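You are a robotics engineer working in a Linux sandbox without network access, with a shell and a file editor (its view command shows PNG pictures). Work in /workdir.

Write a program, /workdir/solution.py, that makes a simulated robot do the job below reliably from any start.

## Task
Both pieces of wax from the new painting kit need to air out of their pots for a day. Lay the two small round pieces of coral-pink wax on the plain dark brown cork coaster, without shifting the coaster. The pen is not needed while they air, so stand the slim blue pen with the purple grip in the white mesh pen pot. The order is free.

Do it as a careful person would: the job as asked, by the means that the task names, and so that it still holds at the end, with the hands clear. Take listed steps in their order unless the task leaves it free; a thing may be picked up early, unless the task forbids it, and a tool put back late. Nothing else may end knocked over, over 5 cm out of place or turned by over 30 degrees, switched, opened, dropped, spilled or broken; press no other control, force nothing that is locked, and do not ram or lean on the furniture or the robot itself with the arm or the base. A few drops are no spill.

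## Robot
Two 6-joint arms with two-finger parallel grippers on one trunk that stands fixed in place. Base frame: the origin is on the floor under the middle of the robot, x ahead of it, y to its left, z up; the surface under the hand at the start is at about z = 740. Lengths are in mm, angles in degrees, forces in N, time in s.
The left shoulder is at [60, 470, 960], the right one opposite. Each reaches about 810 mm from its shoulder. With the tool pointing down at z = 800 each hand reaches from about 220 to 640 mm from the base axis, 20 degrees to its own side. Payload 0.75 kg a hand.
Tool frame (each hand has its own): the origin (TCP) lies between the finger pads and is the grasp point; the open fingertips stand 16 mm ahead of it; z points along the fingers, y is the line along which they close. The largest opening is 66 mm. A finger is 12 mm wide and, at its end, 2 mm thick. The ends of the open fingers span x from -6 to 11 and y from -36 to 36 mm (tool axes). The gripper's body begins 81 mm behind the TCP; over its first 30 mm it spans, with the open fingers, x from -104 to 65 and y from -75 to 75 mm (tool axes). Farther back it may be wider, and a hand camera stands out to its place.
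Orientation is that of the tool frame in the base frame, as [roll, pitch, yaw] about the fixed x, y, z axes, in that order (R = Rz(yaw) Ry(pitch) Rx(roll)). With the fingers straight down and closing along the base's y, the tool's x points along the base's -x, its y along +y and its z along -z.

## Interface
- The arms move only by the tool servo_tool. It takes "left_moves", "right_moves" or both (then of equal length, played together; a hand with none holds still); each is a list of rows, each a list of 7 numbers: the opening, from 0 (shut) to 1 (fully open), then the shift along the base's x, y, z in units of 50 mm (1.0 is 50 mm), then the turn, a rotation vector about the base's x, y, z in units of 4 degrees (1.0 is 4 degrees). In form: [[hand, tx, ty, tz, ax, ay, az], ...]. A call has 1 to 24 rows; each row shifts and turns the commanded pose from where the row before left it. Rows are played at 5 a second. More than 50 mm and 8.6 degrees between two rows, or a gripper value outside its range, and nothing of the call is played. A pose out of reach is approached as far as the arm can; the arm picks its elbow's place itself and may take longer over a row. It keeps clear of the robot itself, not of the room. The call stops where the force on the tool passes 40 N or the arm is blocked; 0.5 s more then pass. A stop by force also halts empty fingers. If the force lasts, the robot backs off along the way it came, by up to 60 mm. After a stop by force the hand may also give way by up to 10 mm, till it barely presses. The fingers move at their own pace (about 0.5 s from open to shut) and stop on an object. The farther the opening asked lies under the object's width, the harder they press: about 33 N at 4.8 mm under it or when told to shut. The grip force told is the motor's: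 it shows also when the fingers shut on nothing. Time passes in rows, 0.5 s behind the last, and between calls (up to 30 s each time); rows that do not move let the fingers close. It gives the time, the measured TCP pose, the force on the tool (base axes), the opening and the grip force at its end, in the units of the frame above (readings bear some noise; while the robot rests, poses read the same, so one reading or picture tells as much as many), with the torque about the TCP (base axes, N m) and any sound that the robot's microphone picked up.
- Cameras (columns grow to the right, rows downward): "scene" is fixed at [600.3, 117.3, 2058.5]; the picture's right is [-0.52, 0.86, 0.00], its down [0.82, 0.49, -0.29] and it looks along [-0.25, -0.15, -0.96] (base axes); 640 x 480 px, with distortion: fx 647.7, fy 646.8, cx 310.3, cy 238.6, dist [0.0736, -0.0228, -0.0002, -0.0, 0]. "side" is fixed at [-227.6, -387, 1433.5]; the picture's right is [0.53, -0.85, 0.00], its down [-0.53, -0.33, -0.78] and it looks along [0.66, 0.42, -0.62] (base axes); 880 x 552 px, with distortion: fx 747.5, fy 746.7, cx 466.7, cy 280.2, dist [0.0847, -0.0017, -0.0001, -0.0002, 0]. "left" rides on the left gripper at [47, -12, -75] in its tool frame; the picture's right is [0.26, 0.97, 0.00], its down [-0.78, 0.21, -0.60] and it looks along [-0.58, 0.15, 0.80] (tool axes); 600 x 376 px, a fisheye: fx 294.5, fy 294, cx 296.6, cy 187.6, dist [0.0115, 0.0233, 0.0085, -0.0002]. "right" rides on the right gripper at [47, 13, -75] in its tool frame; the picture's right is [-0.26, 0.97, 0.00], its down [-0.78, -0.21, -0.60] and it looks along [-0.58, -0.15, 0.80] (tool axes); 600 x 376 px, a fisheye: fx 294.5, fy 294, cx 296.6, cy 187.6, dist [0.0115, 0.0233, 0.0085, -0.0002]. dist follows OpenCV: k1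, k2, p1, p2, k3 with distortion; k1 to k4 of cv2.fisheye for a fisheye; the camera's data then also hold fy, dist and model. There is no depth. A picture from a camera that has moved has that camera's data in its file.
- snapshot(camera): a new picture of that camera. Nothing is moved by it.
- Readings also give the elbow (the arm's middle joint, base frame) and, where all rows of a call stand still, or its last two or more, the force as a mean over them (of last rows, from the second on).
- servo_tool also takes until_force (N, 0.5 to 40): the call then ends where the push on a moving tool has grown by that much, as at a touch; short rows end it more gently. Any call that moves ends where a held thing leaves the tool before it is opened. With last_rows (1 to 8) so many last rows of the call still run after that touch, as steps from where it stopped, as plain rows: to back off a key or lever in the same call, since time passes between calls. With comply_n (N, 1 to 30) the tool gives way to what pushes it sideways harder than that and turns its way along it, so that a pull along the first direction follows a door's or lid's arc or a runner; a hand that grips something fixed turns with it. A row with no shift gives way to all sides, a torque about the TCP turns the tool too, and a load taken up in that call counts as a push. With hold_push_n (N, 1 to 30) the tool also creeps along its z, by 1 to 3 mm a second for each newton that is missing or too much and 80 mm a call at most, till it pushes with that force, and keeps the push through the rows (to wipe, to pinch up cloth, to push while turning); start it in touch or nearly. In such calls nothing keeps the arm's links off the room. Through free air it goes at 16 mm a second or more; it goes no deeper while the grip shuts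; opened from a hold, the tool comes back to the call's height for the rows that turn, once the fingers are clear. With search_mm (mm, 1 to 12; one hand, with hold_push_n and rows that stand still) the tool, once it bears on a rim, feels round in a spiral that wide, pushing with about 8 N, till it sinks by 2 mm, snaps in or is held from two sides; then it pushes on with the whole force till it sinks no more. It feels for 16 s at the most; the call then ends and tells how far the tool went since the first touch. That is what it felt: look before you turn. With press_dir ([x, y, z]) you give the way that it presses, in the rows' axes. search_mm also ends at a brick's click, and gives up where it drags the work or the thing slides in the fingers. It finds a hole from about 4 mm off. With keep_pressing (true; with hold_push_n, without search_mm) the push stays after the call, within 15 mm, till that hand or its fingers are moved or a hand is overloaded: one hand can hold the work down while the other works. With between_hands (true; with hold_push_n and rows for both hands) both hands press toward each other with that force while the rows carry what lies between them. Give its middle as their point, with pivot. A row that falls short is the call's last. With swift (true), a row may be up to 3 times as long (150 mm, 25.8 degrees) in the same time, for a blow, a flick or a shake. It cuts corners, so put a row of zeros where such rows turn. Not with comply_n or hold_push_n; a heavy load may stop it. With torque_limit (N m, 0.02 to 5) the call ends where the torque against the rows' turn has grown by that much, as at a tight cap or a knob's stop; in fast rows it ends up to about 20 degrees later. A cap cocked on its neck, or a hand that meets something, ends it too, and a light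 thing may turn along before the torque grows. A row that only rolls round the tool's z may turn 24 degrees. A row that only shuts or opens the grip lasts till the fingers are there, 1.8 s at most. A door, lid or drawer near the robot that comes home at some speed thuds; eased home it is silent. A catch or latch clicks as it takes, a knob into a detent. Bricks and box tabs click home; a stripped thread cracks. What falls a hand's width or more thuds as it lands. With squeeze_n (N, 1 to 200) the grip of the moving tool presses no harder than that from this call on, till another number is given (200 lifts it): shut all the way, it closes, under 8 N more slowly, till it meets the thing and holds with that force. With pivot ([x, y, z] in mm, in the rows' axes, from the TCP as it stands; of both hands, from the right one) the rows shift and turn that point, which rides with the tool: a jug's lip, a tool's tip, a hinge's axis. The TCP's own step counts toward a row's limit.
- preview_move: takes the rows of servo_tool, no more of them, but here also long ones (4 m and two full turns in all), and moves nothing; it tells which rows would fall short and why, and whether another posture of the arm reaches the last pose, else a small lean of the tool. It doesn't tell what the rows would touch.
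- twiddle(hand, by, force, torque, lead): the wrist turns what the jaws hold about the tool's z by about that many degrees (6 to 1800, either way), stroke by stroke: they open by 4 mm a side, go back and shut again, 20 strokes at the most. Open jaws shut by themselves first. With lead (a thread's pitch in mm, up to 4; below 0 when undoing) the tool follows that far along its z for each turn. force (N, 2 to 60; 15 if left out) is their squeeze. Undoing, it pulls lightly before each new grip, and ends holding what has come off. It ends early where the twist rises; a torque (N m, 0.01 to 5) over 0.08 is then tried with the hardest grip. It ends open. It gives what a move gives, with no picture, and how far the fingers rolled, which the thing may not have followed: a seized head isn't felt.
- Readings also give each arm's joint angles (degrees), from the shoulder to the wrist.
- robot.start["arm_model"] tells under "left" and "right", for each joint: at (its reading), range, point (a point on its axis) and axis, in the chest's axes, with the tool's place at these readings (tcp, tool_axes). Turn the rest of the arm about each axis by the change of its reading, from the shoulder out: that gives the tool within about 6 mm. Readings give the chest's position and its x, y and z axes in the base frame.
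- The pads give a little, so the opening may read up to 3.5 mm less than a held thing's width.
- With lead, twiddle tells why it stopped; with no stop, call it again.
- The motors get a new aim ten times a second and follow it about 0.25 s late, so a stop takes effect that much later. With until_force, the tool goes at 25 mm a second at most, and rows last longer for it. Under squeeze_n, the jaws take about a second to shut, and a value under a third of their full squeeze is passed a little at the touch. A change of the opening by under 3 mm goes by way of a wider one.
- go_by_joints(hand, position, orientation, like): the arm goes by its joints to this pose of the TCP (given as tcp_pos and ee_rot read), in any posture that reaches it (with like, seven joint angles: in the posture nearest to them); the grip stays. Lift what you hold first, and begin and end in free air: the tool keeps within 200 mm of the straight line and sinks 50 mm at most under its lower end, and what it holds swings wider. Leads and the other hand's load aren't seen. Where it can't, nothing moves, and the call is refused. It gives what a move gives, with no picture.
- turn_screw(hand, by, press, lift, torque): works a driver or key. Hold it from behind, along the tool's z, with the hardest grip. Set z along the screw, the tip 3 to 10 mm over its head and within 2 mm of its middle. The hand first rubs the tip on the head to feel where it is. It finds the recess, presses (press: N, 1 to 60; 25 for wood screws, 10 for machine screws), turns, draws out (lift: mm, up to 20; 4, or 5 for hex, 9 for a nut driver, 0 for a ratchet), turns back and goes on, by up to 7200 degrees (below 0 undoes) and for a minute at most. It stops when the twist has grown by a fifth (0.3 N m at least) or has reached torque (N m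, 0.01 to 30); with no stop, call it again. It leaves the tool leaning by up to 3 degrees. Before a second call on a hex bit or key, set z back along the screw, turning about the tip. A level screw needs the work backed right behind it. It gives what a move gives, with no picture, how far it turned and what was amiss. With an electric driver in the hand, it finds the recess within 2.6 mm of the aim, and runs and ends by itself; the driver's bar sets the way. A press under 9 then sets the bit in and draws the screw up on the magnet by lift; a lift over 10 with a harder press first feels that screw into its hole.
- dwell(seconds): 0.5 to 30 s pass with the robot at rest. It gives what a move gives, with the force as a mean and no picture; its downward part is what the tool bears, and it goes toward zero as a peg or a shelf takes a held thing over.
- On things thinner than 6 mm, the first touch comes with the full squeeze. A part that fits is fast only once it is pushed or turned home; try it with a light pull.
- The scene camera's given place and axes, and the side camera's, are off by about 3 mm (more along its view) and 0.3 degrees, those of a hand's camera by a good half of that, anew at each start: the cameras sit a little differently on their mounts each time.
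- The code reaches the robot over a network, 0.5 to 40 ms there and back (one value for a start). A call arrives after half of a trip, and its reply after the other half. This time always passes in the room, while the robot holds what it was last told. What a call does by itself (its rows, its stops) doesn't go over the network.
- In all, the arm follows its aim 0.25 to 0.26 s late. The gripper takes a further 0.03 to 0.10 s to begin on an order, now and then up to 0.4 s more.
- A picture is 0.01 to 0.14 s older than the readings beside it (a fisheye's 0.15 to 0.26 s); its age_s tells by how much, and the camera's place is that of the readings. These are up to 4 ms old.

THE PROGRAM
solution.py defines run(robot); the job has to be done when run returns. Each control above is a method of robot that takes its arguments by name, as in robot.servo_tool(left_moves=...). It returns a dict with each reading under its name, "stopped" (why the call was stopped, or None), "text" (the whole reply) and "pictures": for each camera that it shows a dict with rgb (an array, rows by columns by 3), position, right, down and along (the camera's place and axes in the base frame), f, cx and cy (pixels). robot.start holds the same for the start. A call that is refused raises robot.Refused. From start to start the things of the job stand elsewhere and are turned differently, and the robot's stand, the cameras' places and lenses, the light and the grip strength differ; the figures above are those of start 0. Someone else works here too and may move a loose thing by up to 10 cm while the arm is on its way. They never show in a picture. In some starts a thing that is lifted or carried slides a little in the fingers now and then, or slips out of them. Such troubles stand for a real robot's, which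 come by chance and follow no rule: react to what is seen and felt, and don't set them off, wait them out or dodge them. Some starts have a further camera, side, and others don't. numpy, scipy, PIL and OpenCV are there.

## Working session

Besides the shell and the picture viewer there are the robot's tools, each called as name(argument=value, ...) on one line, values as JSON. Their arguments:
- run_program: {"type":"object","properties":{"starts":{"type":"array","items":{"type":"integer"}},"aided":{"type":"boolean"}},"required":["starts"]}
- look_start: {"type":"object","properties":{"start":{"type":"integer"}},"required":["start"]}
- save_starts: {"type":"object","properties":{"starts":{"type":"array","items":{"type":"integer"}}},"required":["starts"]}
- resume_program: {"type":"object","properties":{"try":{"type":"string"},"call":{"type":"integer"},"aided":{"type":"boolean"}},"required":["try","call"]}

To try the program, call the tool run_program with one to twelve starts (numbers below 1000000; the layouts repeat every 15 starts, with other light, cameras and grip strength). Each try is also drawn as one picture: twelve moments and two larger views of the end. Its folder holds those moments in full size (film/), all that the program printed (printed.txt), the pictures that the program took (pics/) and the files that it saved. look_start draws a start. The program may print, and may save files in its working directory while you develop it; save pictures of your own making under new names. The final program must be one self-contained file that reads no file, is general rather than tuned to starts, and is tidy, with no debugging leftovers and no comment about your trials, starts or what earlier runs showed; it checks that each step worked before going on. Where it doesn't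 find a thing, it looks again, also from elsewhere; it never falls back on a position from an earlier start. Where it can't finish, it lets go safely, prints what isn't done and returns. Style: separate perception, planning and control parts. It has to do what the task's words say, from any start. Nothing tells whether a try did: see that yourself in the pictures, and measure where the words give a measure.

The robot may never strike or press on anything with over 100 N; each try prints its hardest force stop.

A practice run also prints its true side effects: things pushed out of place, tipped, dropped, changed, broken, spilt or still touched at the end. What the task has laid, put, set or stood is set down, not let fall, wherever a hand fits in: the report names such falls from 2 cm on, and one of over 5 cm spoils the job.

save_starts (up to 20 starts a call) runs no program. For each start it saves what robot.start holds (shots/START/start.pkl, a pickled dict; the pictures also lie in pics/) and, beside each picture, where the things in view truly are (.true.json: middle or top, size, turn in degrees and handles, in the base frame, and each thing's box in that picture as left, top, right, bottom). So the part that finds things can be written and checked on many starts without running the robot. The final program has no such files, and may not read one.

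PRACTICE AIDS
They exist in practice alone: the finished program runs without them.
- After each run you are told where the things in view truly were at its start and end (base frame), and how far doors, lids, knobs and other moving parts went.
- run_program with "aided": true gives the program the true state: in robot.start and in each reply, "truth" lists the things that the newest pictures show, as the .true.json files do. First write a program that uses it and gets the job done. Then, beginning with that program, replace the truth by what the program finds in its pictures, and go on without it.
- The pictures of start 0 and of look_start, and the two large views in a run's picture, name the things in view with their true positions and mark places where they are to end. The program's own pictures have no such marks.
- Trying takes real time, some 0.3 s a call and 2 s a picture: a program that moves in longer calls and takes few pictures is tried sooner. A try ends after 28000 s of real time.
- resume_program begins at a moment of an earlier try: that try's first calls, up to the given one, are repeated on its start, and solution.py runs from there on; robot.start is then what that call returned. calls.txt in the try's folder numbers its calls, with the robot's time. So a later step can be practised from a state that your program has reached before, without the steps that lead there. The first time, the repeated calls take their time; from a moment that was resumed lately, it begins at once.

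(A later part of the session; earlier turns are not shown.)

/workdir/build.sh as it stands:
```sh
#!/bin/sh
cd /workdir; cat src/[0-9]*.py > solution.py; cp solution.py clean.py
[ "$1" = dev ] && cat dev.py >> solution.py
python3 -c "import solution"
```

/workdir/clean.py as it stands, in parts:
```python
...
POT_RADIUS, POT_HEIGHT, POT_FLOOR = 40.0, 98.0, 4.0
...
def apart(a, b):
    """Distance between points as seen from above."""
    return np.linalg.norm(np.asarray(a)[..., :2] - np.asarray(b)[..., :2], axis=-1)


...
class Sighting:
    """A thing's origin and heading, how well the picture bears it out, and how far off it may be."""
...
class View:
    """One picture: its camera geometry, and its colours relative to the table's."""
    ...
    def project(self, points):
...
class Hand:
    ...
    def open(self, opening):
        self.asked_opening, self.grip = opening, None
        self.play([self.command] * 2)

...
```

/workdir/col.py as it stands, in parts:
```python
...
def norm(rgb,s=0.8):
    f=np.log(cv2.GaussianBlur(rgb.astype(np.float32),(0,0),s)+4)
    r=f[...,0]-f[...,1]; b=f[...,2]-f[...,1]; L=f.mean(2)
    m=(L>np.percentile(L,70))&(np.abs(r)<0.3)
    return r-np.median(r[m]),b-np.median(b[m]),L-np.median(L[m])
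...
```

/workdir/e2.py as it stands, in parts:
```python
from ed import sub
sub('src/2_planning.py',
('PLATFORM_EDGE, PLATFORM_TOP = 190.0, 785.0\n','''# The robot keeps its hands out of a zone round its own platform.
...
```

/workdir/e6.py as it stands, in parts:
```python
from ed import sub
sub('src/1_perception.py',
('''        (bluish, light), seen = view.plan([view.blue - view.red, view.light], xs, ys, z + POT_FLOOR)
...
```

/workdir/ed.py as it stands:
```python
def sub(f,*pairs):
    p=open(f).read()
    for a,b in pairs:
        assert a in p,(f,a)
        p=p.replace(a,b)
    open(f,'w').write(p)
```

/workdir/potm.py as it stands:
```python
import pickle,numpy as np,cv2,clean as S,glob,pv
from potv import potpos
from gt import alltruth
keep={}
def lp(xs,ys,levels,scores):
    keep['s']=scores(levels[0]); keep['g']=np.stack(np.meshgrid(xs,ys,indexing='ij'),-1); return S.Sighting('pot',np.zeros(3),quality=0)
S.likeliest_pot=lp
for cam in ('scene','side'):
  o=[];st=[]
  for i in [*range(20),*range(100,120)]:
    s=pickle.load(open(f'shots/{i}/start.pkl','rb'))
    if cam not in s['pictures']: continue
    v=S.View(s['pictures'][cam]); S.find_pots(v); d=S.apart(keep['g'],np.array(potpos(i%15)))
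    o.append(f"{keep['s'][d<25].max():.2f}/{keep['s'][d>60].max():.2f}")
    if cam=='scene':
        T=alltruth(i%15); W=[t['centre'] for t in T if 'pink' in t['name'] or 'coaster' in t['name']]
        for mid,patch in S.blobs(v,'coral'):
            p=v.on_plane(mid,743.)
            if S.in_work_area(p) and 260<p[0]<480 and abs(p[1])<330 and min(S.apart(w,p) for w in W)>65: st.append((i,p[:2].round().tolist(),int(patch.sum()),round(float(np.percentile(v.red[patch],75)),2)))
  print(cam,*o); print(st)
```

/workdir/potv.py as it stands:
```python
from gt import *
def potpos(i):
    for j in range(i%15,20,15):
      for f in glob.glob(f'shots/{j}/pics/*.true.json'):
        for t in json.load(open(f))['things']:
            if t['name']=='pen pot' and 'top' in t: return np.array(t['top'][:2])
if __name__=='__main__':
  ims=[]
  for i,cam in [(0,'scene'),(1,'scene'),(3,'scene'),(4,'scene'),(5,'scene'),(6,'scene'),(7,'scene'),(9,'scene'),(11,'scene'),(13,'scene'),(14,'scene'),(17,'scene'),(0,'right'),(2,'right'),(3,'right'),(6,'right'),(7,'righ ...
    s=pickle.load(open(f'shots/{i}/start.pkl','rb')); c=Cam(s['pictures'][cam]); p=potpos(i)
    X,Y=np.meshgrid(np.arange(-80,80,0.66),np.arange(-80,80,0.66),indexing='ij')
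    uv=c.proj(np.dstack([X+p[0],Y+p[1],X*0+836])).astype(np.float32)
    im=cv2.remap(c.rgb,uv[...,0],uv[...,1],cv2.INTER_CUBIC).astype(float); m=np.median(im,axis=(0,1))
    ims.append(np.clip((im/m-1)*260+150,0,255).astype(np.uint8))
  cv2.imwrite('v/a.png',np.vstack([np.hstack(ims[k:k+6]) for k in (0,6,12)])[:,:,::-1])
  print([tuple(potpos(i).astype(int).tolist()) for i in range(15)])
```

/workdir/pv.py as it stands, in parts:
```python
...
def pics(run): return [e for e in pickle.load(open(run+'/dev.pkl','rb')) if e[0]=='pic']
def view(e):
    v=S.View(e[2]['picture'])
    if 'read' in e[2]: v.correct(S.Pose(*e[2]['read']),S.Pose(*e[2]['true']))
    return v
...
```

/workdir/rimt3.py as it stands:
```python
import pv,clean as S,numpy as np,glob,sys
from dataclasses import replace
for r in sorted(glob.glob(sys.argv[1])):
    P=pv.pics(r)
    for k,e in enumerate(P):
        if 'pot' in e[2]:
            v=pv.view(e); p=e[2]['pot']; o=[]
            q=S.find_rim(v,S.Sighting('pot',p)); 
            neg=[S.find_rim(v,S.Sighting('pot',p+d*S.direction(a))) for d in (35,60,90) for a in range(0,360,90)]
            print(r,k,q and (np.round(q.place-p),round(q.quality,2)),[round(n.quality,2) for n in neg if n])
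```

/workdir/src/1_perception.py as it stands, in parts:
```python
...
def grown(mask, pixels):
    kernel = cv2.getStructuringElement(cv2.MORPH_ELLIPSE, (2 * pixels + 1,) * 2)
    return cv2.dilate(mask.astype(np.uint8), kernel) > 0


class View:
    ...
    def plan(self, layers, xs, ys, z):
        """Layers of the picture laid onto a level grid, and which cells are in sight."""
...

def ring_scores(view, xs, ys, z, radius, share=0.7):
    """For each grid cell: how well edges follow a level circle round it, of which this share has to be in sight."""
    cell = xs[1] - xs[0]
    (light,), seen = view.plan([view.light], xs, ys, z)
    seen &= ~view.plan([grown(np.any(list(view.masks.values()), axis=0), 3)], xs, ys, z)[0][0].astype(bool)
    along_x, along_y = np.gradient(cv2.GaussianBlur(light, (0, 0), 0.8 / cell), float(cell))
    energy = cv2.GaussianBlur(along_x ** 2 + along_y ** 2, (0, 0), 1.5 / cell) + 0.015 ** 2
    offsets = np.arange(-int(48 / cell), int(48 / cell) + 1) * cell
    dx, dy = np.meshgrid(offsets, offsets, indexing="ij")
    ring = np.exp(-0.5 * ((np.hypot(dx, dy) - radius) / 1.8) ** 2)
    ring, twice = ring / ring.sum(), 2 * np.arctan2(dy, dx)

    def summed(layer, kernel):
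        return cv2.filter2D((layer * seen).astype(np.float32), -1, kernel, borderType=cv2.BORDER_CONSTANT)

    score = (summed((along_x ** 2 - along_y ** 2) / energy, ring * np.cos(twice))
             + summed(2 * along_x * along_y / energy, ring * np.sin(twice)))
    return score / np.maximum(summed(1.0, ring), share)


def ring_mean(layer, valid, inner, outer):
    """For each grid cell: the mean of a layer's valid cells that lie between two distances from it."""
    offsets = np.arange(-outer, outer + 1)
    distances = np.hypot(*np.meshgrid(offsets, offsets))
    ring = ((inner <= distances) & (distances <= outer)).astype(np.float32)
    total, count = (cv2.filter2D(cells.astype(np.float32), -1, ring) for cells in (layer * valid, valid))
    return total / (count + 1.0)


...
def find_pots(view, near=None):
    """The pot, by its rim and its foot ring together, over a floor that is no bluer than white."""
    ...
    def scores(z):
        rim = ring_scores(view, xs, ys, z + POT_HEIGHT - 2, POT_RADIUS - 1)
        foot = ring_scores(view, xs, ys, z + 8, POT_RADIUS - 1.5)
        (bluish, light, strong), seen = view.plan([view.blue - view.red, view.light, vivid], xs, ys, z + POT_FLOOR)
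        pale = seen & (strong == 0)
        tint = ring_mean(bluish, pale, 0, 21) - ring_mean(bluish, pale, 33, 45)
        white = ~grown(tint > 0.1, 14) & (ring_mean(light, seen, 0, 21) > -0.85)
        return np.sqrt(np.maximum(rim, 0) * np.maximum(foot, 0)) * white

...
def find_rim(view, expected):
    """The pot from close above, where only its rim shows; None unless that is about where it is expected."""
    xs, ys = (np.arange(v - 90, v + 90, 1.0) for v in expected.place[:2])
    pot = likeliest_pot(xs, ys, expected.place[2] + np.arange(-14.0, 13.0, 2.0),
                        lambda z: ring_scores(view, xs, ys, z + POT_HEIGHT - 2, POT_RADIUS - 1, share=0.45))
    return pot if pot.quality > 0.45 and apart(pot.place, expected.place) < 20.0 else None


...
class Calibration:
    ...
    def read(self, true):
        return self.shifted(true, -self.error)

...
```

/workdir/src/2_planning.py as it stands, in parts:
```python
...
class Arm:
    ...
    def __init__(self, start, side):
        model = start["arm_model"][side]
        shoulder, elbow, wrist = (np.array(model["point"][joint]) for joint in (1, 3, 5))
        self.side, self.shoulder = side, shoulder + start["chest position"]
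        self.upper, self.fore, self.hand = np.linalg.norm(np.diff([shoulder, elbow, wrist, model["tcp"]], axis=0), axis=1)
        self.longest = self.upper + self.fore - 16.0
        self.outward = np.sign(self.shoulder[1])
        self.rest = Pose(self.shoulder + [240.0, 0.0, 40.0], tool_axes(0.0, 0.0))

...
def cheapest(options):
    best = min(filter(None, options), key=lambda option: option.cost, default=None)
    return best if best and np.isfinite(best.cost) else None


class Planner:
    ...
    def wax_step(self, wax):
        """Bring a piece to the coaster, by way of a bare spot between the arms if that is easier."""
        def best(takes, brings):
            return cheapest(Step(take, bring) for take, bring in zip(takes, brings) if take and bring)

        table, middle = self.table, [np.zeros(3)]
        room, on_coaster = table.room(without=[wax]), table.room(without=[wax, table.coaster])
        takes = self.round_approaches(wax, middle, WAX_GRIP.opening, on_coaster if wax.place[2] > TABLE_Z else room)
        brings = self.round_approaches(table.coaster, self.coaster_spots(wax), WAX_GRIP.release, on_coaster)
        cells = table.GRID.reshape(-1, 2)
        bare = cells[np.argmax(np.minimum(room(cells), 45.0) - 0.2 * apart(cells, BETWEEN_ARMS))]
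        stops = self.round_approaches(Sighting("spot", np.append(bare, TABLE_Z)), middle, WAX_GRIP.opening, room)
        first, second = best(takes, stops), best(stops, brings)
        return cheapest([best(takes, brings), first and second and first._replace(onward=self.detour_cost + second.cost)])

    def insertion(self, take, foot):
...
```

```bash
cd /workdir && cp -r src src_v2 && python3 - <<'E'
from ed import sub
f='src/1_perception.py'
p=open(f).read()
old=p[p.index('def ring_scores'):p.index('def ring_mean')]
new='''def ring_scores(view, xs, ys, z, radius, share=0.7):
    """For each grid cell: how well a thin bright line follows a level circle round it.

    The given share of the circle has to be in sight for a full score.
    """
    cell = float(xs[1] - xs[0])
    (light, coloured), seen = view.plan([view.light, grown(np.any(list(view.masks.values()), axis=0), 3)], xs, ys, z)
    seen &= coloured == 0
    (xx, xy), (_, yy) = (np.gradient(slope, cell)
                         for slope in np.gradient(cv2.GaussianBlur(light, (0, 0), 1.0 / cell), cell))
    contrast = np.sqrt(cv2.GaussianBlur(xx ** 2 + 2 * xy ** 2 + yy ** 2, (0, 0), 3.0 / cell) + 0.0055 ** 2)
    offsets = np.arange(-int(48 / cell), int(48 / cell) + 1) * cell
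    dx, dy = np.meshgrid(offsets, offsets, indexing="ij")
    ring, angle = np.exp(-0.5 * (np.hypot(dx, dy) - radius) ** 2), np.arctan2(dy, dx)

    def mean(layer, weights=1.0):
        kernel = weights * ring / ring.sum()
        return cv2.filter2D((layer * seen).astype(np.float32), -1, kernel, borderType=cv2.BORDER_CONSTANT)

    across = (xx, np.cos(angle) ** 2), (xy, np.sin(2 * angle)), (yy, np.sin(angle) ** 2)
    return -sum(mean(curvature / contrast, weights) for curvature, weights in across) / np.maximum(mean(1.0), share)


'''
sub(f,(old,new),
 ('ring_scores(view, xs, ys, z + POT_HEIGHT - 2, POT_RADIUS - 1)\n','ring_scores(view, xs, ys, z + POT_HEIGHT - 1, POT_RADIUS)\n'),
 ('z + 8, POT_RADIUS - 1.5)','z + 7, POT_RADIUS - 0.5)'),
 ('z + POT_HEIGHT - 2, POT_RADIUS - 1, share','z + POT_HEIGHT - 1, POT_RADIUS, share'))
sub('src/2_planning.py',
 ('''        self.upper, self.fore, self.hand = np.linalg.norm(np.diff([shoulder, elbow, wrist, model["tcp"]], axis=0), axis=1)
''','''        links = np.diff([shoulder, elbow, wrist, model["tcp"]], axis=0)
        self.upper, self.fore, self.hand = np.linalg.norm(links, axis=1)
'''),
 ('''        return cheapest([best(takes, brings), first and second and first._replace(onward=self.detour_cost + second.cost)])
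''','''        detour = first and second and first._replace(onward=self.detour_cost + second.cost)
        return cheapest([best(takes, brings), detour])
'''))
E
./build.sh; awk 'length>120{print FILENAME": "FNR}' src/*.py
cat > potj.py <<'E'
import pv,clean as S,numpy as np,glob,re,sys
from potv import potpos
for r in sorted(glob.glob('runs/01[015]*')):
    n=int(re.search(r'start(\d+)',r)[1]); tp=np.append(potpos(n%15),740); o=[]
    for e in pv.pics(r):
        if e[1]=='scene':
            p=S.find_pots(pv.view(e)); o.append(f'{p[0].quality:.2f}({S.apart(p[0].place,tp):.0f})' if p else 'None')
    print(r[5:],*o)
E
(python3 potm.py | cut -c1-900 > /tmp/a; python3 potj.py >> /tmp/a) & python3 rimt3.py 'runs/01[015]*' > /tmp/b; wait; cat /tmp/a /tmp/b
```

```text
scene 0.20/0.31 0.82/0.24 0.74/0.22 0.73/0.34 0.59/0.28 0.71/0.30 0.51/0.25 0.72/0.27 0.67/0.20 0.71/0.28 0.65/0.26 0.79/0.23 0.59/0.24 0.58/0.29 0.45/0.25 0.53/0.24 0.86/0.36 0.82/0.29 0.71/0.24 0.71/0.27 0.67/0.30 0.86/0.23 0.64/0.24 0.58/0.29 0.59/0.29 0.63/0.35 0.43/0.24 0.79/0.24 0.81/0.26 0.63/0.26 0.63/0.25 0.75/0.31 0.40/0.23 0.12/0.22 0.76/0.33 0.71/0.28 0.71/0.25 0.56/0.32 0.72/0.25 0.43/0.30
[]
side 0.71/0.29 0.77/0.20 0.81/0.27 0.76/0.17 0.65/0.27 0.29/0.22 0.56/0.21 0.82/0.24 0.55/0.22 0.62/0.22 0.77/0.20 0.54/0.21 0.76/0.21 0.72/0.21 0.61/0.23 0.58/0.32 0.66/0.18 0.88/0.21 0.82/0.20 0.74/0.22 0.60/0.19 0.68/0.21 0.77/0.20 0.57/0.27 0.75/0.22 0.70/0.24 0.68/0.27 0.76/0.24 0.78/0.16 0.42/0.28 0.51/0.24 0.62/0.21 0.53/0.23 0.71/0.23 0.52/0.28 0.63/0.37 0.80/0.20 0.42/0.27 0.66/0.28 0.72/0.23
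[]
010_start5 0.71(2) 0.71(2) 0.72(2) 0.71(2) 0.72(2) 0.72(2) 0.71(2) 0.69(2)
010_start6 0.69(6) 0.68(6) 0.68(6) 0.73(6)
010_start7 0.74(5) 0.74(5) 0.74(5) 0.74(5) 0.74(5) 0.74(5) 0.74(5) 0.68(5)
010_start8 0.76(1) 0.77(1) 0.76(1) 0.75(1)
011_start10 0.64(1) 0.64(1) 0.64(1) 0.64(1) 0.64(1) 0.64(1)
011_start11 0.78(5) 0.78(5) 0.78(5) 0.75(5)
011_start12 0.68(16) 0.68(16) 0.68(16) 0.68(16) 0.68(16) 0.65(16) 0.65(16)
011_start13 0.60(4) 0.60(4) 0.60(4) 0.60(4) 0.60(4) 0.59(4) 0.63(4) 0.64(4)
011_start14 0.49(9) 0.48(9) 0.49(9) 0.47(9) 0.48(9) 0.48(9)
011_start9 0.74(4) 0.74(4) 0.74(4) 0.70(4)
015_start12 0.68(16) 0.68(16) 0.68(16) 0.68(16) 0.66(16)
015_start14 0.49(9) 0.48(9) 0.48(9) 0.49(9)
015_start29 0.85(2) 0.85(2) 0.85(2) 0.85(2)
015_start44 0.53(15) 0.52(15) 0.53(15) 0.53(14) 0.50(15)
runs/010_start5 49 (array([-3.,  0., -2.]), 0.82) []
runs/010_start6 25 (array([ 5., -4., -4.]), 0.88) []
runs/010_start7 43 (array([ 5., -1.,  0.]), 0.67) []
runs/010_start7 51 (array([2., 3., 0.]), 0.8) []
runs/010_start8 25 (array([ 7., -4., -6.]), 0.74) []
runs/011_start10 41 (array([ 0., -6.,  0.]), 0.71) []
runs/011_start11 25 (array([  4., -11.,   0.]), 0.97) []
runs/011_start12 37 (array([ 5., -6., -8.]), 0.82) []
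runs/011_start13 35 (array([ 3.,  1., -4.]), 0.75) []
runs/011_start9 29 (array([ 4.,  2., -4.]), 0.91) []
runs/015_start12 35 (array([  7.,  -5., -10.]), 0.82) []
runs/015_start14 25 (array([ 3., -3., -6.]), 0.83) []
runs/015_start29 25 (array([-4.,  1., -2.]), 0.73) []
runs/015_start44 35 (array([ 6., -4., -6.]), 0.83) []
```

```bash
cd /workdir && cat > potq.py <<'E'
import pickle,numpy as np,cv2,clean as S,sys
from potv import potpos
ims=[]
for i,cam in [(0,'scene'),(14,'scene'),(6,'scene'),(105,'scene'),(119,'scene'),(5,'side'),(109,'side'),(117,'side')]:
    s=pickle.load(open(f'shots/{i}/start.pkl','rb'))
    v=S.View(s['pictures'][cam]); p=potpos(i%15)
    xs,ys=(np.arange(c-15,c+15,1.5)-0 for c in p); xs,ys=(np.arange(c-90,c+90,1.5) for c in p)
    a=S.ring_scores(v,xs,ys,837,40)[50:70,50:70]; b=S.ring_scores(v,xs,ys,747,39.5)[50:70,50:70]
    print(i,cam,'rim',a.max().round(2),np.unravel_index(a.argmax(),a.shape),'foot',b.max().round(2),np.unravel_index(b.argmax(),b.shape))
    u=v.project(np.append(p,790)).astype(int); rgb=np.pad(s['pictures'][cam]['rgb'],((60,60),(60,60),(0,0)))
    h=35 if cam=='scene' else 55
    c=cv2.resize(rgb[u[1]+60-h:u[1]+60+h,u[0]+60-h:u[0]+60+h],(280,280),interpolation=cv2.INTER_CUBIC).astype(float)
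    c=np.clip((c/np.median(c,axis=(0,1))-1)*400+150,0,255).astype(np.uint8).copy()
    cv2.putText(c,f'{i}',(2,14),0,0.5,(255,0,0),1); ims.append(c)
cv2.imwrite('v/a.png',np.vstack([np.hstack(ims[:4]),np.hstack(ims[4:])])[...,::-1])
E
python3 potq.py | sed 's/np.int64//g'
```

```text
0 scene rim 0.24 ((10), (4)) foot 0.69 ((13), (8))
14 scene rim 0.76 ((9), (4)) foot 0.5 ((10), (4))
6 scene rim 0.5 ((8), (7)) foot 0.71 ((6), (8))
105 scene rim 0.7 ((13), (16)) foot 0.7 ((12), (15))
119 scene rim 0.64 ((10), (12)) foot 0.34 ((10), (13))
5 side rim 0.55 ((12), (15)) foot 0.59 ((9), (11))
109 side rim 0.61 ((12), (7)) foot 0.57 ((11), (5))
117 side rim 0.75 ((12), (8)) foot 0.55 ((14), (6))
```

View /workdir/v/a.png

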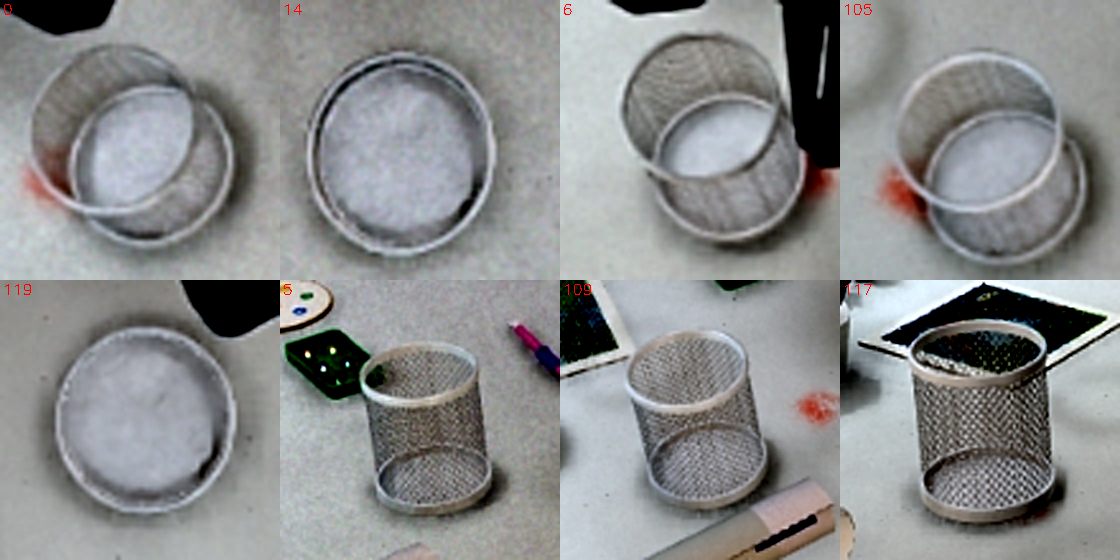

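```bash
cd /workdir && cat > potk.py <<'E'
import pickle,numpy as np,cv2,clean as S,glob,sys,re,types
from potv import potpos
np.set_printoptions(precision=2)
O=types.ModuleType('O'); sys.modules['O']=O; exec(''.join(open(f).read() for f in sorted(glob.glob('src_v2/*.py'))),O.__dict__)
np.set_printoptions(precision=2)
cam=sys.argv[1]; pics=[]
for i in [*range(20),*range(100,120)]:
    s=pickle.load(open(f'shots/{i}/start.pkl','rb')); pics.append((i%15,s['pictures'][cam],i))
if cam=='scene':
  for f in sorted(glob.glob('runs/01[015]*/dev.pkl')):
    L=pickle.load(open(f,'rb')); n=int(re.search(r'start(\d+)',f)[1])
    pics.append((n%15,[e[2]['picture'] for e in L if e[0]=='pic' and e[1]=='scene'][0],f))
xs,ys=(np.arange(l,h,1.5) for l,h in S.WORK_AREA); G=np.stack(np.meshgrid(xs,ys,indexing='ij'),-1)
R={}
rs=S.ring_scores
for n,p,k in pics:
    v=S.View(p); keep={}
    S.ring_scores=lambda *a,**k: np.ones((len(xs),len(ys)))
    S.likeliest_pot=lambda xs,ys,l,sc:(keep.update(w=sc(l[0])),S.Sighting('pot',np.zeros(3),quality=0))[1]
    S.find_pots(v); w=keep['w']
    rr,rf=rs(v,xs,ys,837,40),rs(v,xs,ys,747,39.5)
    er,ef=O.ring_scores(v,xs,ys,837,40),O.ring_scores(v,xs,ys,747,39.5)
    g=lambda a,b:np.sqrt(np.maximum(a,0)*np.maximum(b,0))*w
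    d=S.apart(G,np.array(potpos(n)))
    for name,sc in dict(edge=g(er,ef),ridge=g(rr,rf),mx=g(np.maximum(rr,er),np.maximum(rf,ef)),mean=g((rr+er)/2,(rf+ef)/2),
        rimmax=g(np.maximum(rr,er),rf),rimedge=g(er,rf),pmean=g((np.maximum(rr,0)+er)/2,(np.maximum(rf,0)+ef)/2),rimmax_fmean=g(np.maximum(rr,er),(rf+ef)/2)).items():
        R.setdefault(name,[]).append((sc[d<25].max(),sc[d>60].max()))
for name,x in R.items():
    T,F=np.array(x).T
    print(cam,name.ljust(12),'s0 %.2f/%.2f'%(T[0],F[0]),'true',np.sort(T)[:10],'false',np.sort(F)[::-1][:5],'ratio',np.sort(T/F)[:7])
E
(python3 potk.py scene > /tmp/a & python3 potk.py side > /tmp/b; wait; cat /tmp/a /tmp/b)
```

```text
scene edge         s0 0.43/0.36 true [0.08 0.31 0.33 0.38 0.38 0.4  0.4  0.42 0.43 0.43] false [0.4  0.38 0.37 0.36 0.36] ratio [0.3  0.98 1.17 1.18 1.21 1.21 1.23]
scene ridge        s0 0.20/0.31 true [0.12 0.2  0.4  0.43 0.43 0.45 0.49 0.49 0.51 0.53] false [0.36 0.35 0.34 0.33 0.32] ratio [0.54 0.64 1.42 1.73 1.76 1.79 1.79]
scene mx           s0 0.49/0.36 true [0.12 0.43 0.44 0.49 0.53 0.56 0.56 0.58 0.59 0.62] false [0.42 0.41 0.39 0.38 0.37] ratio [0.43 1.36 1.4  1.44 1.49 1.57 1.79]
scene mean         s0 0.33/0.29 true [0.1  0.33 0.35 0.38 0.39 0.43 0.45 0.45 0.46 0.48] false [0.31 0.31 0.31 0.31 0.3 ] ratio [0.54 1.17 1.59 1.6  1.61 1.67 1.71]
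scene rimmax       s0 0.49/0.31 true [0.12 0.43 0.43 0.44 0.49 0.52 0.52 0.52 0.53 0.53] false [0.42 0.36 0.35 0.34 0.33] ratio [0.5  1.42 1.43 1.44 1.49 1.57 1.73]
scene rimedge      s0 0.49/0.28 true [0.11 0.37 0.37 0.39 0.4  0.44 0.44 0.45 0.45 0.45] false [0.42 0.33 0.33 0.32 0.32] ratio [0.46 1.21 1.25 1.28 1.32 1.37 1.43]
scene pmean        s0 0.33/0.29 true [0.1  0.33 0.35 0.38 0.39 0.43 0.45 0.45 0.46 0.48] false [0.31 0.31 0.31 0.31 0.3 ] ratio [0.54 1.17 1.59 1.6  1.61 1.67 1.71]
scene rimmax_fmean s0 0.44/0.32 true [0.11 0.37 0.41 0.44 0.45 0.48 0.49 0.53 0.53 0.53] false [0.39 0.35 0.34 0.33 0.33] ratio [0.47 1.35 1.39 1.43 1.44 1.51 1.71]
side edge         s0 0.77/0.35 true [0.4  0.45 0.46 0.49 0.49 0.5  0.5  0.5  0.51 0.54] false [0.35 0.35 0.35 0.35 0.32] ratio [1.3  1.46 1.46 1.58 1.8  1.87 1.9 ]
side ridge        s0 0.71/0.29 true [0.29 0.42 0.42 0.51 0.52 0.53 0.54 0.55 0.56 0.57] false [0.37 0.32 0.29 0.28 0.28] ratio [1.36 1.49 1.53 1.67 1.82 1.83 2.12]
side mx           s0 0.77/0.39 true [0.43 0.47 0.58 0.6  0.6  0.6  0.61 0.63 0.63 0.64] false [0.4  0.39 0.37 0.35 0.35] ratio [1.56 1.58 1.65 1.66 1.73 1.9  1.94]
side mean         s0 0.66/0.31 true [0.3  0.38 0.44 0.47 0.47 0.48 0.5  0.51 0.51 0.51] false [0.32 0.32 0.31 0.3  0.27] ratio [1.38 1.47 1.57 1.58 1.71 1.9  2.15]
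side rimmax       s0 0.71/0.39 true [0.4  0.43 0.52 0.52 0.54 0.55 0.58 0.6  0.6  0.62] false [0.4  0.39 0.37 0.35 0.35] ratio [1.46 1.48 1.49 1.51 1.57 1.67 1.73]
side rimedge      s0 0.66/0.39 true [0.4  0.41 0.43 0.48 0.51 0.52 0.52 0.53 0.55 0.57] false [0.4  0.39 0.35 0.35 0.33] ratio [1.02 1.48 1.48 1.51 1.55 1.57 1.71]
side pmean        s0 0.66/0.31 true [0.3  0.38 0.44 0.47 0.47 0.48 0.5  0.51 0.51 0.51] false [0.32 0.32 0.31 0.3  0.27] ratio [1.38 1.47 1.57 1.58 1.71 1.9  2.15]
side rimmax_fmean s0 0.68/0.35 true [0.35 0.41 0.5  0.52 0.52 0.54 0.55 0.57 0.58 0.59] false [0.36 0.35 0.35 0.34 0.31] ratio [1.42 1.5  1.59 1.63 1.65 1.91 2.  ]
```

```bash
cd /workdir && python3 - <<'E'
from ed import sub
f='src/1_perception.py'
p=open(f).read()
old=p[p.index('def ring_scores'):p.index('def ring_mean')]
new='''def ring_scores(view, xs, ys, z, radius, share=0.7):
    """For each grid cell: how well a thin bright line, or else an edge, follows a level circle round it.

    The given share of the circle has to be in sight for a full score.
    """
    cell = float(xs[1] - xs[0])
    (light, coloured), seen = view.plan([view.light, grown(np.any(list(view.masks.values()), axis=0), 3)], xs, ys, z)
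    seen &= coloured == 0
    offsets = np.arange(-int(48 / cell), int(48 / cell) + 1) * cell
    dx, dy = np.meshgrid(offsets, offsets, indexing="ij")
    angle = np.arctan2(dy, dx)

    def blurred(layer, width):
        return cv2.GaussianBlur(layer, (0, 0), width / cell)

    def along_ring(terms, width):
        ring = np.exp(-0.5 * ((np.hypot(dx, dy) - radius) / width) ** 2)
        in_sight, *sums = (cv2.filter2D((layer * seen).astype(np.float32), -1, weights * ring / ring.sum(),
                                        borderType=cv2.BORDER_CONSTANT) for layer, weights in [(1.0, 1.0), *terms])
        return sum(sums) / np.maximum(in_sight, share)

    x, y = np.gradient(blurred(light, 0.9), cell)
    (xx, xy), (_, yy) = np.gradient(x, cell), np.gradient(y, cell)
    slope = blurred(x ** 2 + y ** 2, 1.5) + 0.015 ** 2
    bend = np.sqrt(blurred(xx ** 2 + 2 * xy ** 2 + yy ** 2, 3.0) + 0.0055 ** 2)
    edge = ((x ** 2 - y ** 2) / slope, np.cos(2 * angle)), (2 * x * y / slope, np.sin(2 * angle))
    line = (-xx / bend, np.cos(angle) ** 2), (-xy / bend, np.sin(2 * angle)), (-yy / bend, np.sin(angle) ** 2)
    return np.maximum(along_ring(edge, 1.8), along_ring(line, 1.0))


'''
sub(f,(old,new))
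E
./build.sh; awk 'length>120{print FILENAME": "FNR}' src/*.py
cat > potl.py <<'E'
import pv,clean as S,numpy as np,glob,re,sys,time
from potv import potpos
for r in sorted(glob.glob('runs/01[015]*')):
    n=int(re.search(r'start(\d+)',r)[1]); tp=np.append(potpos(n%15),740); o=[]
    for e in pv.pics(r):
        if 'held' in e[2]:
            t=time.time();p=S.find_pots(pv.view(e),tp); print(r[5:],p and (np.round(p[0].place-tp),round(p[0].quality,2)),round(time.time()-t,1))
E
(python3 potm.py | cut -c1-900 > /tmp/a; python3 potl.py >> /tmp/a) & python3 rimt3.py 'runs/01[015]*' > /tmp/b; wait; cat /tmp/a /tmp/b
```

```text
scene 0.49/0.36 0.83/0.27 0.74/0.30 0.74/0.34 0.61/0.30 0.71/0.38 0.67/0.31 0.72/0.32 0.72/0.22 0.72/0.32 0.65/0.26 0.80/0.34 0.60/0.32 0.64/0.36 0.66/0.25 0.54/0.34 0.87/0.36 0.82/0.33 0.72/0.30 0.71/0.37 0.67/0.35 0.87/0.33 0.65/0.25 0.58/0.31 0.63/0.32 0.64/0.35 0.43/0.30 0.80/0.25 0.81/0.33 0.63/0.42 0.64/0.32 0.76/0.31 0.44/0.31 0.12/0.28 0.76/0.40 0.71/0.36 0.72/0.29 0.57/0.31 0.71/0.33 0.55/0.30
[]
side 0.76/0.39 0.76/0.23 0.80/0.27 0.75/0.26 0.65/0.27 0.43/0.27 0.60/0.28 0.81/0.32 0.67/0.28 0.63/0.30 0.77/0.26 0.60/0.31 0.75/0.24 0.72/0.26 0.65/0.28 0.63/0.40 0.66/0.27 0.87/0.24 0.81/0.24 0.79/0.30 0.67/0.28 0.67/0.25 0.76/0.27 0.64/0.31 0.74/0.23 0.73/0.29 0.67/0.33 0.75/0.26 0.77/0.27 0.47/0.28 0.59/0.25 0.69/0.21 0.65/0.28 0.70/0.25 0.58/0.35 0.71/0.36 0.80/0.30 0.61/0.35 0.66/0.30 0.71/0.29
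[]
010_start5 (array([-0.,  1.,  0.]), 0.64) 0.8
010_start6 (array([ 1., -0.,  8.]), 0.6) 0.9
010_start7 (array([4., 4., 8.]), 0.65) 0.8
010_start7 (array([1., 6., 4.]), 0.69) 0.8
010_start8 (array([-0., -8.,  0.]), 0.6) 0.8
011_start10 (array([  1., -10.,   4.]), 0.65) 0.8
011_start11 (array([ 4., -6.,  0.]), 0.62) 0.7
011_start12 (array([ 10., -18.,   0.]), 0.63) 0.8
011_start13 (array([ -0., -11.,   4.]), 0.65) 0.8
011_start14 (array([-4., -8.,  0.]), 0.6) 0.8
011_start9 (array([-2., 14.,  4.]), 0.58) 0.8
015_start12 (array([ 10., -24.,   0.]), 0.61) 0.7
015_start14 (array([ -4., -11.,  -4.]), 0.62) 0.7
015_start29 (array([-8.,  4.,  4.]), 0.58) 0.8
015_start44 (array([12., 12., -4.]), 0.67) 0.8
runs/010_start5 49 (array([-3.,  0., -2.]), 0.82) []
runs/010_start6 25 (array([ 5., -4., -4.]), 0.87) []
runs/010_start7 43 (array([2., 1., 0.]), 0.68) []
runs/010_start7 51 (array([2., 3., 0.]), 0.79) []
runs/010_start8 25 (array([ 7., -4., -6.]), 0.74) []
runs/011_start10 41 (array([ 2., -8., -2.]), 0.76) []
runs/011_start11 25 (array([  4., -11.,   0.]), 0.96) []
runs/011_start12 37 (array([ 5., -6., -8.]), 0.81) []
runs/011_start13 35 (array([ 3.,  1., -4.]), 0.73) []
runs/011_start9 29 (array([ 4.,  2., -4.]), 0.89) []
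runs/015_start12 35 (array([  7.,  -5., -10.]), 0.8) []
runs/015_start14 25 (array([ 3., -3., -6.]), 0.82) []
runs/015_start29 25 (array([-4.,  1., -2.]), 0.71) []
runs/015_start44 35 (array([ 6., -4., -6.]), 0.82) []
```

```bash
cd /workdir && ./build.sh dev
```

```text
(no output)
```

run_program(starts=[210,211,212,213,214,224], aided=true)

```text
start 210: the program ran to its end; ended at 157 s after 161 calls; force stops 0; side effects: none; picture: runs/022_start210/film.png
truly, at the start (base frame, mm): piece of pink wax middle [420.0, 184.0, 743.0], turned 92.0 degrees; round cork coaster middle [435.0, 30.0, 742.0], turned 41.0 degrees; piece of pink wax middle [373.0, -118.0, 743.0], turned 35.0 degrees; blue drill pen middle [345.0, -235.0, 746.0], turned -121.0 degrees; pen pot top [521.0, -271.0, 744.0], turned -126.0 degrees; lid of the clear wax pot middle [420.0, 250.0, 744.0], turned -90.0 degrees; clear wax pot middle [548.0, 140.0, 747.0], turned -90.0 degrees; multi-placer of the blue drill pen middle [314.0, -286.0, 744.0], turned -121.0 degrees; pen pot middle [521.0, -271.0, 789.0], turned -126.0 degrees; white drill tray middle [570.0, 35.0, 745.0], turned -96.0 degrees; clear wax pot middle [565.0, 185.0, 747.0], turned -90.0 degrees; lid of the clear wax pot middle [450.0, 300.0, 744.0], turned -90.0 degrees; small glazed dish middle [552.0, -78.0, 748.0], turned -90.0 degrees; cream drawstring pouch middle [598.0, 278.0, 753.0]; pink drill pen middle [400.0, -450.0, 746.0], turned -90.0 degrees; long drawstring middle [638.0, 209.0, 747.0]
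truly, at the end (base frame, mm): piece of pink wax middle [444.0, 43.0, 748.0], turned 50.0 degrees; round cork coaster middle [435.0, 30.0, 742.0], turned 41.0 degrees; piece of pink wax middle [421.0, 14.0, 748.0], turned -4.0 degrees; blue drill pen middle [525.0, -276.0, 799.0], turned 156.0 degrees; pen pot top [521.0, -271.0, 744.0], turned -126.0 degrees; pink drill pen middle [400.0, -450.0, 746.0], turned -90.0 degrees; multi-placer of the pink drill pen middle [400.0, -510.0, 744.0], turned -90.0 degrees; lid of the clear wax pot middle [450.0, 300.0, 744.0], turned -90.0 degrees; red flat-backed gem middle [537.0, -493.0, 744.0], turned -90.0 degrees; lid of the clear wax pot middle [420.0, 250.0, 744.0], turned -90.0 degrees; blue flat-backed gem middle [540.0, -520.0, 744.0], turned -90.0 degrees; yellow flat-backed gem middle [544.0, -547.0, 744.0], turned -90.0 degrees; green drill tray middle [550.0, -520.0, 745.0], turned -82.0 degrees; green flat-backed gem middle [556.0, -496.0, 744.0], turned -90.0 degrees; purple flat-backed gem middle [559.0, -523.0, 744.0], turned -90.0 degrees; pen pot middle [521.0, -271.0, 789.0], turned -126.0 degrees
truly, parts that move: upper arm of the tweezers turns from 0 (shut) to 3 (open) degrees: -0 at the start, -0 to -0 on the way, -0 at the end
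Done.

start 211: the program ran to its end; ended at 219 s after 219 calls; force stops 0; side effects: none; picture: runs/022_start211/film.png
truly, at the start (base frame, mm): piece of pink wax middle [325.0, 114.0, 743.0], turned 122.0 degrees; round cork coaster middle [422.0, 101.0, 742.0], turned -61.0 degrees; piece of pink wax middle [342.0, -82.0, 743.0], turned 157.0 degrees; blue drill pen middle [276.0, -193.0, 746.0], turned -166.0 degrees; pen pot top [575.0, -232.0, 744.0], turned 15.0 degrees; pen pot middle [575.0, -232.0, 789.0], turned 15.0 degrees; multi-placer of the blue drill pen middle [218.0, -208.0, 744.0], turned -166.0 degrees; white drill tray middle [520.0, 85.0, 745.0], turned -96.0 degrees; pink drill pen middle [350.0, -400.0, 746.0], turned -90.0 degrees; small glazed dish middle [502.0, -28.0, 748.0], turned -90.0 degrees; clear wax pot middle [498.0, 190.0, 747.0], turned -90.0 degrees; lid of the clear wax pot middle [370.0, 300.0, 744.0], turned -90.0 degrees; clear wax pot middle [515.0, 235.0, 747.0], turned -90.0 degrees; red flat-backed gem middle [487.0, -443.0, 744.0], turned -90.0 degrees; multi-placer of the pink drill pen middle [350.0, -460.0, 744.0], turned -90.0 degrees; green flat-backed gem middle [506.0, -446.0, 744.0], turned -90.0 degrees
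truly, at the end (base frame, mm): piece of pink wax middle [420.0, 83.0, 748.0], turned 162.0 degrees; round cork coaster middle [422.0, 101.0, 742.0], turned -61.0 degrees; piece of pink wax middle [422.0, 122.0, 748.0], turned 167.0 degrees; blue drill pen middle [582.0, -233.0, 799.0], turned 162.0 degrees; pen pot top [575.0, -232.0, 744.0], turned 15.0 degrees; multi-placer of the pink drill pen middle [350.0, -460.0, 744.0], turned -90.0 degrees; pink drill pen middle [350.0, -400.0, 746.0], turned -90.0 degrees; lid of the clear wax pot middle [400.0, 350.0, 744.0], turned -90.0 degrees; lid of the clear wax pot middle [370.0, 300.0, 744.0], turned -90.0 degrees; red flat-backed gem middle [487.0, -443.0, 744.0], turned -90.0 degrees; blue flat-backed gem middle [491.0, -470.0, 744.0], turned -90.0 degrees; yellow flat-backed gem middle [494.0, -497.0, 744.0], turned -90.0 degrees; green drill tray middle [500.0, -470.0, 745.0], turned -82.0 degrees; green flat-backed gem middle [506.0, -446.0, 744.0], turned -90.0 degrees; purple flat-backed gem middle [510.0, -473.0, 744.0], turned -90.0 degrees; orange flat-backed gem middle [513.0, -500.0, 744.0], turned -90.0 degrees
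truly, parts that move: upper arm of the tweezers turns from 0 (shut) to 3 (open) degrees: -0 at the start, -0 to -0 on the way, -0 at the end
Setback with the wax: the wax is not where it was
Done.

start 212: the program ran to its end; ended at 200 s after 190 calls; force stops 0; side effects: none; picture: runs/022_start212/film.png
truly, at the start (base frame, mm): piece of pink wax middle [374.0, 299.0, 743.0], turned 139.0 degrees; round cork coaster middle [411.0, 197.0, 742.0], turned -167.0 degrees; piece of pink wax middle [333.0, -136.0, 743.0], turned 169.0 degrees; blue drill pen middle [345.0, -35.0, 746.0], turned -89.0 degrees; pen pot top [482.0, -118.0, 744.0], turned -9.0 degrees; multi-placer of the blue drill pen middle [346.0, -95.0, 744.0], turned -89.0 degrees; pen pot middle [482.0, -118.0, 789.0], turned -9.0 degrees; clear wax pot middle [498.0, 240.0, 747.0], turned -90.0 degrees; white drill tray middle [520.0, 135.0, 745.0], turned -96.0 degrees; lid of the clear wax pot middle [370.0, 350.0, 744.0], turned -90.0 degrees; clear wax pot middle [515.0, 285.0, 747.0], turned -90.0 degrees; small glazed dish middle [502.0, 22.0, 748.0], turned -90.0 degrees; lid of the clear wax pot middle [400.0, 400.0, 744.0], turned -90.0 degrees; pink drill pen middle [350.0, -350.0, 746.0], turned -90.0 degrees; long drawstring middle [588.0, 309.0, 747.0]; cream drawstring pouch middle [548.0, 378.0, 753.0]
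truly, at the end (base frame, mm): piece of pink wax middle [426.0, 199.0, 748.0], turned 128.0 degrees; round cork coaster middle [411.0, 198.0, 742.0], turned -167.0 degrees; piece of pink wax middle [391.0, 200.0, 748.0], turned 178.0 degrees; blue drill pen middle [480.0, -118.0, 791.0], turned -30.0 degrees; pen pot top [482.0, -118.0, 744.0], turned -9.0 degrees; multi-placer of the pink drill pen middle [350.0, -410.0, 744.0], turned -90.0 degrees; pink drill pen middle [350.0, -350.0, 746.0], turned -90.0 degrees; lid of the clear wax pot middle [400.0, 400.0, 744.0], turned -90.0 degrees; lid of the clear wax pot middle [370.0, 350.0, 744.0], turned -90.0 degrees; yellow flat-backed gem middle [494.0, -447.0, 744.0], turned -90.0 degrees; red flat-backed gem middle [487.0, -393.0, 744.0], turned -90.0 degrees; green drill tray middle [500.0, -420.0, 745.0], turned -82.0 degrees; green flat-backed gem middle [506.0, -396.0, 744.0], turned -90.0 degrees; gummed plywood gem blank middle [510.0, -545.0, 742.0], turned -90.0 degrees; cream drawstring pouch middle [548.0, 378.0, 753.0]; clear wax pot middle [515.0, 285.0, 747.0], turned -90.0 degrees
truly, parts that move: drum of the roller turns from 0 (shut) to 360 (open) degrees: 0 at the start, 0 to 0 on the way, 0 at the end; upper arm of the tweezers turns from 0 (shut) to 3 (open) degrees: -0 at the start, -0 to -0 on the way, -0 at the end
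Setback with the wax: the wax is not where it was
Done.

start 213: the program ran to its end; ended at 229 s after 220 calls; force stops 0; side effects: none; picture: runs/022_start213/film.png
truly, at the start (base frame, mm): piece of pink wax middle [350.0, 218.0, 743.0], turned -154.0 degrees; round cork coaster middle [288.0, 60.0, 742.0], turned -172.0 degrees; piece of pink wax middle [358.0, -68.0, 743.0], turned -125.0 degrees; blue drill pen middle [354.0, -299.0, 746.0], turned -7.0 degrees; pen pot top [473.0, -197.0, 744.0], turned -163.0 degrees; pen pot middle [473.0, -197.0, 789.0], turned -163.0 degrees; multi-placer of the blue drill pen middle [414.0, -306.0, 744.0], turned -7.0 degrees; white drill tray middle [520.0, 85.0, 745.0], turned -96.0 degrees; clear wax pot middle [498.0, 190.0, 747.0], turned -90.0 degrees; pink drill pen middle [350.0, -400.0, 746.0], turned -90.0 degrees; small glazed dish middle [502.0, -28.0, 748.0], turned -90.0 degrees; lid of the clear wax pot middle [370.0, 300.0, 744.0], turned -90.0 degrees; clear wax pot middle [515.0, 235.0, 747.0], turned -90.0 degrees; multi-placer of the pink drill pen middle [350.0, -460.0, 744.0], turned -90.0 degrees; red flat-backed gem middle [487.0, -443.0, 744.0], turned -90.0 degrees; lid of the clear wax pot middle [400.0, 350.0, 744.0], turned -90.0 degrees
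truly, at the end (base frame, mm): piece of pink wax middle [301.0, 75.0, 748.0], turned 141.0 degrees; round cork coaster middle [288.0, 60.0, 742.0], turned -172.0 degrees; piece of pink wax middle [276.0, 49.0, 748.0], turned -48.0 degrees; blue drill pen middle [478.0, -193.0, 799.0], turned -112.0 degrees; pen pot top [473.0, -197.0, 744.0], turned -163.0 degrees; multi-placer of the pink drill pen middle [350.0, -460.0, 744.0], turned -90.0 degrees; pink drill pen middle [350.0, -400.0, 746.0], turned -90.0 degrees; lid of the clear wax pot middle [400.0, 350.0, 744.0], turned -90.0 degrees; lid of the clear wax pot middle [370.0, 300.0, 744.0], turned -90.0 degrees; green drill tray middle [500.0, -470.0, 745.0], turned -82.0 degrees; gummed plywood gem blank middle [510.0, -595.0, 742.0], turned -90.0 degrees; cream drawstring pouch middle [548.0, 328.0, 753.0]; multi-placer of the blue drill pen middle [465.0, -226.0, 751.0], turned -111.0 degrees; pen pot middle [473.0, -197.0, 789.0], turned -163.0 degrees; drum of the roller middle [550.0, -695.0, 755.0], turned to 0.0 degrees (shut 0.0, open 360.0); clear wax pot middle [515.0, 235.0, 747.0], turned -90.0 degrees
truly, parts that move: upper arm of the tweezers turns from 0 (shut) to 3 (open) degrees: -0 at the start, -0 to -0 on the way, -0 at the end; drum of the roller turns from 0 (shut) to 360 (open) degrees: 0 at the start, 0 to 0 on the way, 0 at the end
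Setback with the wax: the wax is not where it was
Done.

start 214: the program ran to its end; ended at 172 s after 171 calls; force stops 0; side effects: none; picture: runs/022_start214/film.png
truly, at the start (base frame, mm): piece of pink wax middle [304.0, 285.0, 743.0], turned 120.0 degrees; round cork coaster middle [411.0, 265.0, 742.0], turned -64.0 degrees; piece of pink wax middle [277.0, 40.0, 743.0], turned 41.0 degrees; blue drill pen middle [385.0, -56.0, 746.0], turned -137.0 degrees; pen pot top [592.0, -134.0, 744.0], turned 77.0 degrees; multi-placer of the blue drill pen middle [341.0, -97.0, 744.0], turned -137.0 degrees; lid of the clear wax pot middle [370.0, 400.0, 744.0], turned -90.0 degrees; clear wax pot middle [498.0, 290.0, 747.0], turned -90.0 degrees; clear wax pot middle [515.0, 335.0, 747.0], turned -90.0 degrees; lid of the clear wax pot middle [400.0, 450.0, 744.0], turned -90.0 degrees; cream drawstring pouch middle [548.0, 428.0, 753.0]; pink drill pen middle [350.0, -300.0, 746.0], turned -90.0 degrees; long drawstring middle [588.0, 359.0, 747.0]; pen pot middle [592.0, -134.0, 789.0], turned 77.0 degrees; white drill tray middle [520.0, 185.0, 745.0], turned -96.0 degrees; short drawstring middle [619.0, 390.0, 757.0]
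truly, at the end (base frame, mm): piece of pink wax middle [423.0, 256.0, 748.0], turned 172.0 degrees; round cork coaster middle [411.0, 265.0, 742.0], turned -64.0 degrees; piece of pink wax middle [397.0, 277.0, 748.0], turned 29.0 degrees; blue drill pen middle [603.0, -121.0, 806.0], turned -134.0 degrees; pen pot top [592.0, -134.0, 744.0], turned 77.0 degrees; lid of the clear wax pot middle [370.0, 400.0, 744.0], turned -90.0 degrees; lid of the clear wax pot middle [400.0, 450.0, 744.0], turned -90.0 degrees; multi-placer of the pink drill pen middle [350.0, -360.0, 744.0], turned -90.0 degrees; pink drill pen middle [350.0, -300.0, 746.0], turned -90.0 degrees; yellow flat-backed gem middle [494.0, -397.0, 744.0], turned -90.0 degrees; gummed plywood gem blank middle [510.0, -495.0, 742.0], turned -90.0 degrees; blue flat-backed gem middle [491.0, -370.0, 744.0], turned -90.0 degrees; orange flat-backed gem middle [513.0, -400.0, 744.0], turned -90.0 degrees; green drill tray middle [500.0, -370.0, 745.0], turned -82.0 degrees; cream drawstring pouch middle [548.0, 428.0, 753.0]; purple flat-backed gem middle [510.0, -373.0, 744.0], turned -90.0 degrees
truly, parts that move: upper arm of the tweezers turns from 0 (shut) to 3 (open) degrees: -0 at the start, -0 to -0 on the way, -0 at the end
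Done.

start 224: the program ran to its end; ended at 147 s after 147 calls; force stops 0; side effects: none; picture: runs/022_start224/film.png
truly, at the start (base frame, mm): piece of pink wax middle [305.0, 185.0, 743.0], turned -117.0 degrees; round cork coaster middle [385.0, 172.0, 742.0], turned 91.0 degrees; piece of pink wax middle [286.0, 30.0, 743.0], turned 10.0 degrees; blue drill pen middle [286.0, -229.0, 746.0], turned 96.0 degrees; pen pot top [517.0, -208.0, 744.0], turned -69.0 degrees; multi-placer of the blue drill pen middle [280.0, -169.0, 744.0], turned 96.0 degrees; pen pot middle [517.0, -208.0, 789.0], turned -69.0 degrees; white drill tray middle [520.0, 135.0, 745.0], turned -96.0 degrees; small glazed dish middle [502.0, 22.0, 748.0], turned -90.0 degrees; clear wax pot middle [498.0, 240.0, 747.0], turned -90.0 degrees; pink drill pen middle [350.0, -350.0, 746.0], turned -90.0 degrees; lid of the clear wax pot middle [370.0, 350.0, 744.0], turned -90.0 degrees; clear wax pot middle [515.0, 285.0, 747.0], turned -90.0 degrees; multi-placer of the pink drill pen middle [350.0, -410.0, 744.0], turned -90.0 degrees; lid of the clear wax pot middle [400.0, 400.0, 744.0], turned -90.0 degrees; red flat-backed gem middle [487.0, -393.0, 744.0], turned -90.0 degrees
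truly, at the end (base frame, mm): piece of pink wax middle [397.0, 161.0, 748.0], turned -155.0 degrees; round cork coaster middle [385.0, 172.0, 742.0], turned 91.0 degrees; piece of pink wax middle [373.0, 187.0, 748.0], turned 31.0 degrees; blue drill pen middle [518.0, -202.0, 799.0], turned -107.0 degrees; pen pot top [517.0, -208.0, 744.0], turned -69.0 degrees; multi-placer of the pink drill pen middle [350.0, -410.0, 744.0], turned -90.0 degrees; pink drill pen middle [350.0, -350.0, 746.0], turned -90.0 degrees; lid of the clear wax pot middle [400.0, 400.0, 744.0], turned -90.0 degrees; lid of the clear wax pot middle [370.0, 350.0, 744.0], turned -90.0 degrees; yellow flat-backed gem middle [494.0, -447.0, 744.0], turned -90.0 degrees; blue flat-backed gem middle [491.0, -420.0, 744.0], turned -90.0 degrees; red flat-backed gem middle [487.0, -393.0, 744.0], turned -90.0 degrees; green drill tray middle [500.0, -420.0, 745.0], turned -82.0 degrees; orange flat-backed gem middle [513.0, -450.0, 744.0], turned -90.0 degrees; purple flat-backed gem middle [510.0, -423.0, 744.0], turned -90.0 degrees; green flat-backed gem middle [506.0, -396.0, 744.0], turned -90.0 degrees
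truly, parts that move: upper arm of the tweezers turns from 0 (shut) to 3 (open) degrees: -0 at the start, -0 to -0 on the way, -0 at the end
Done.
```

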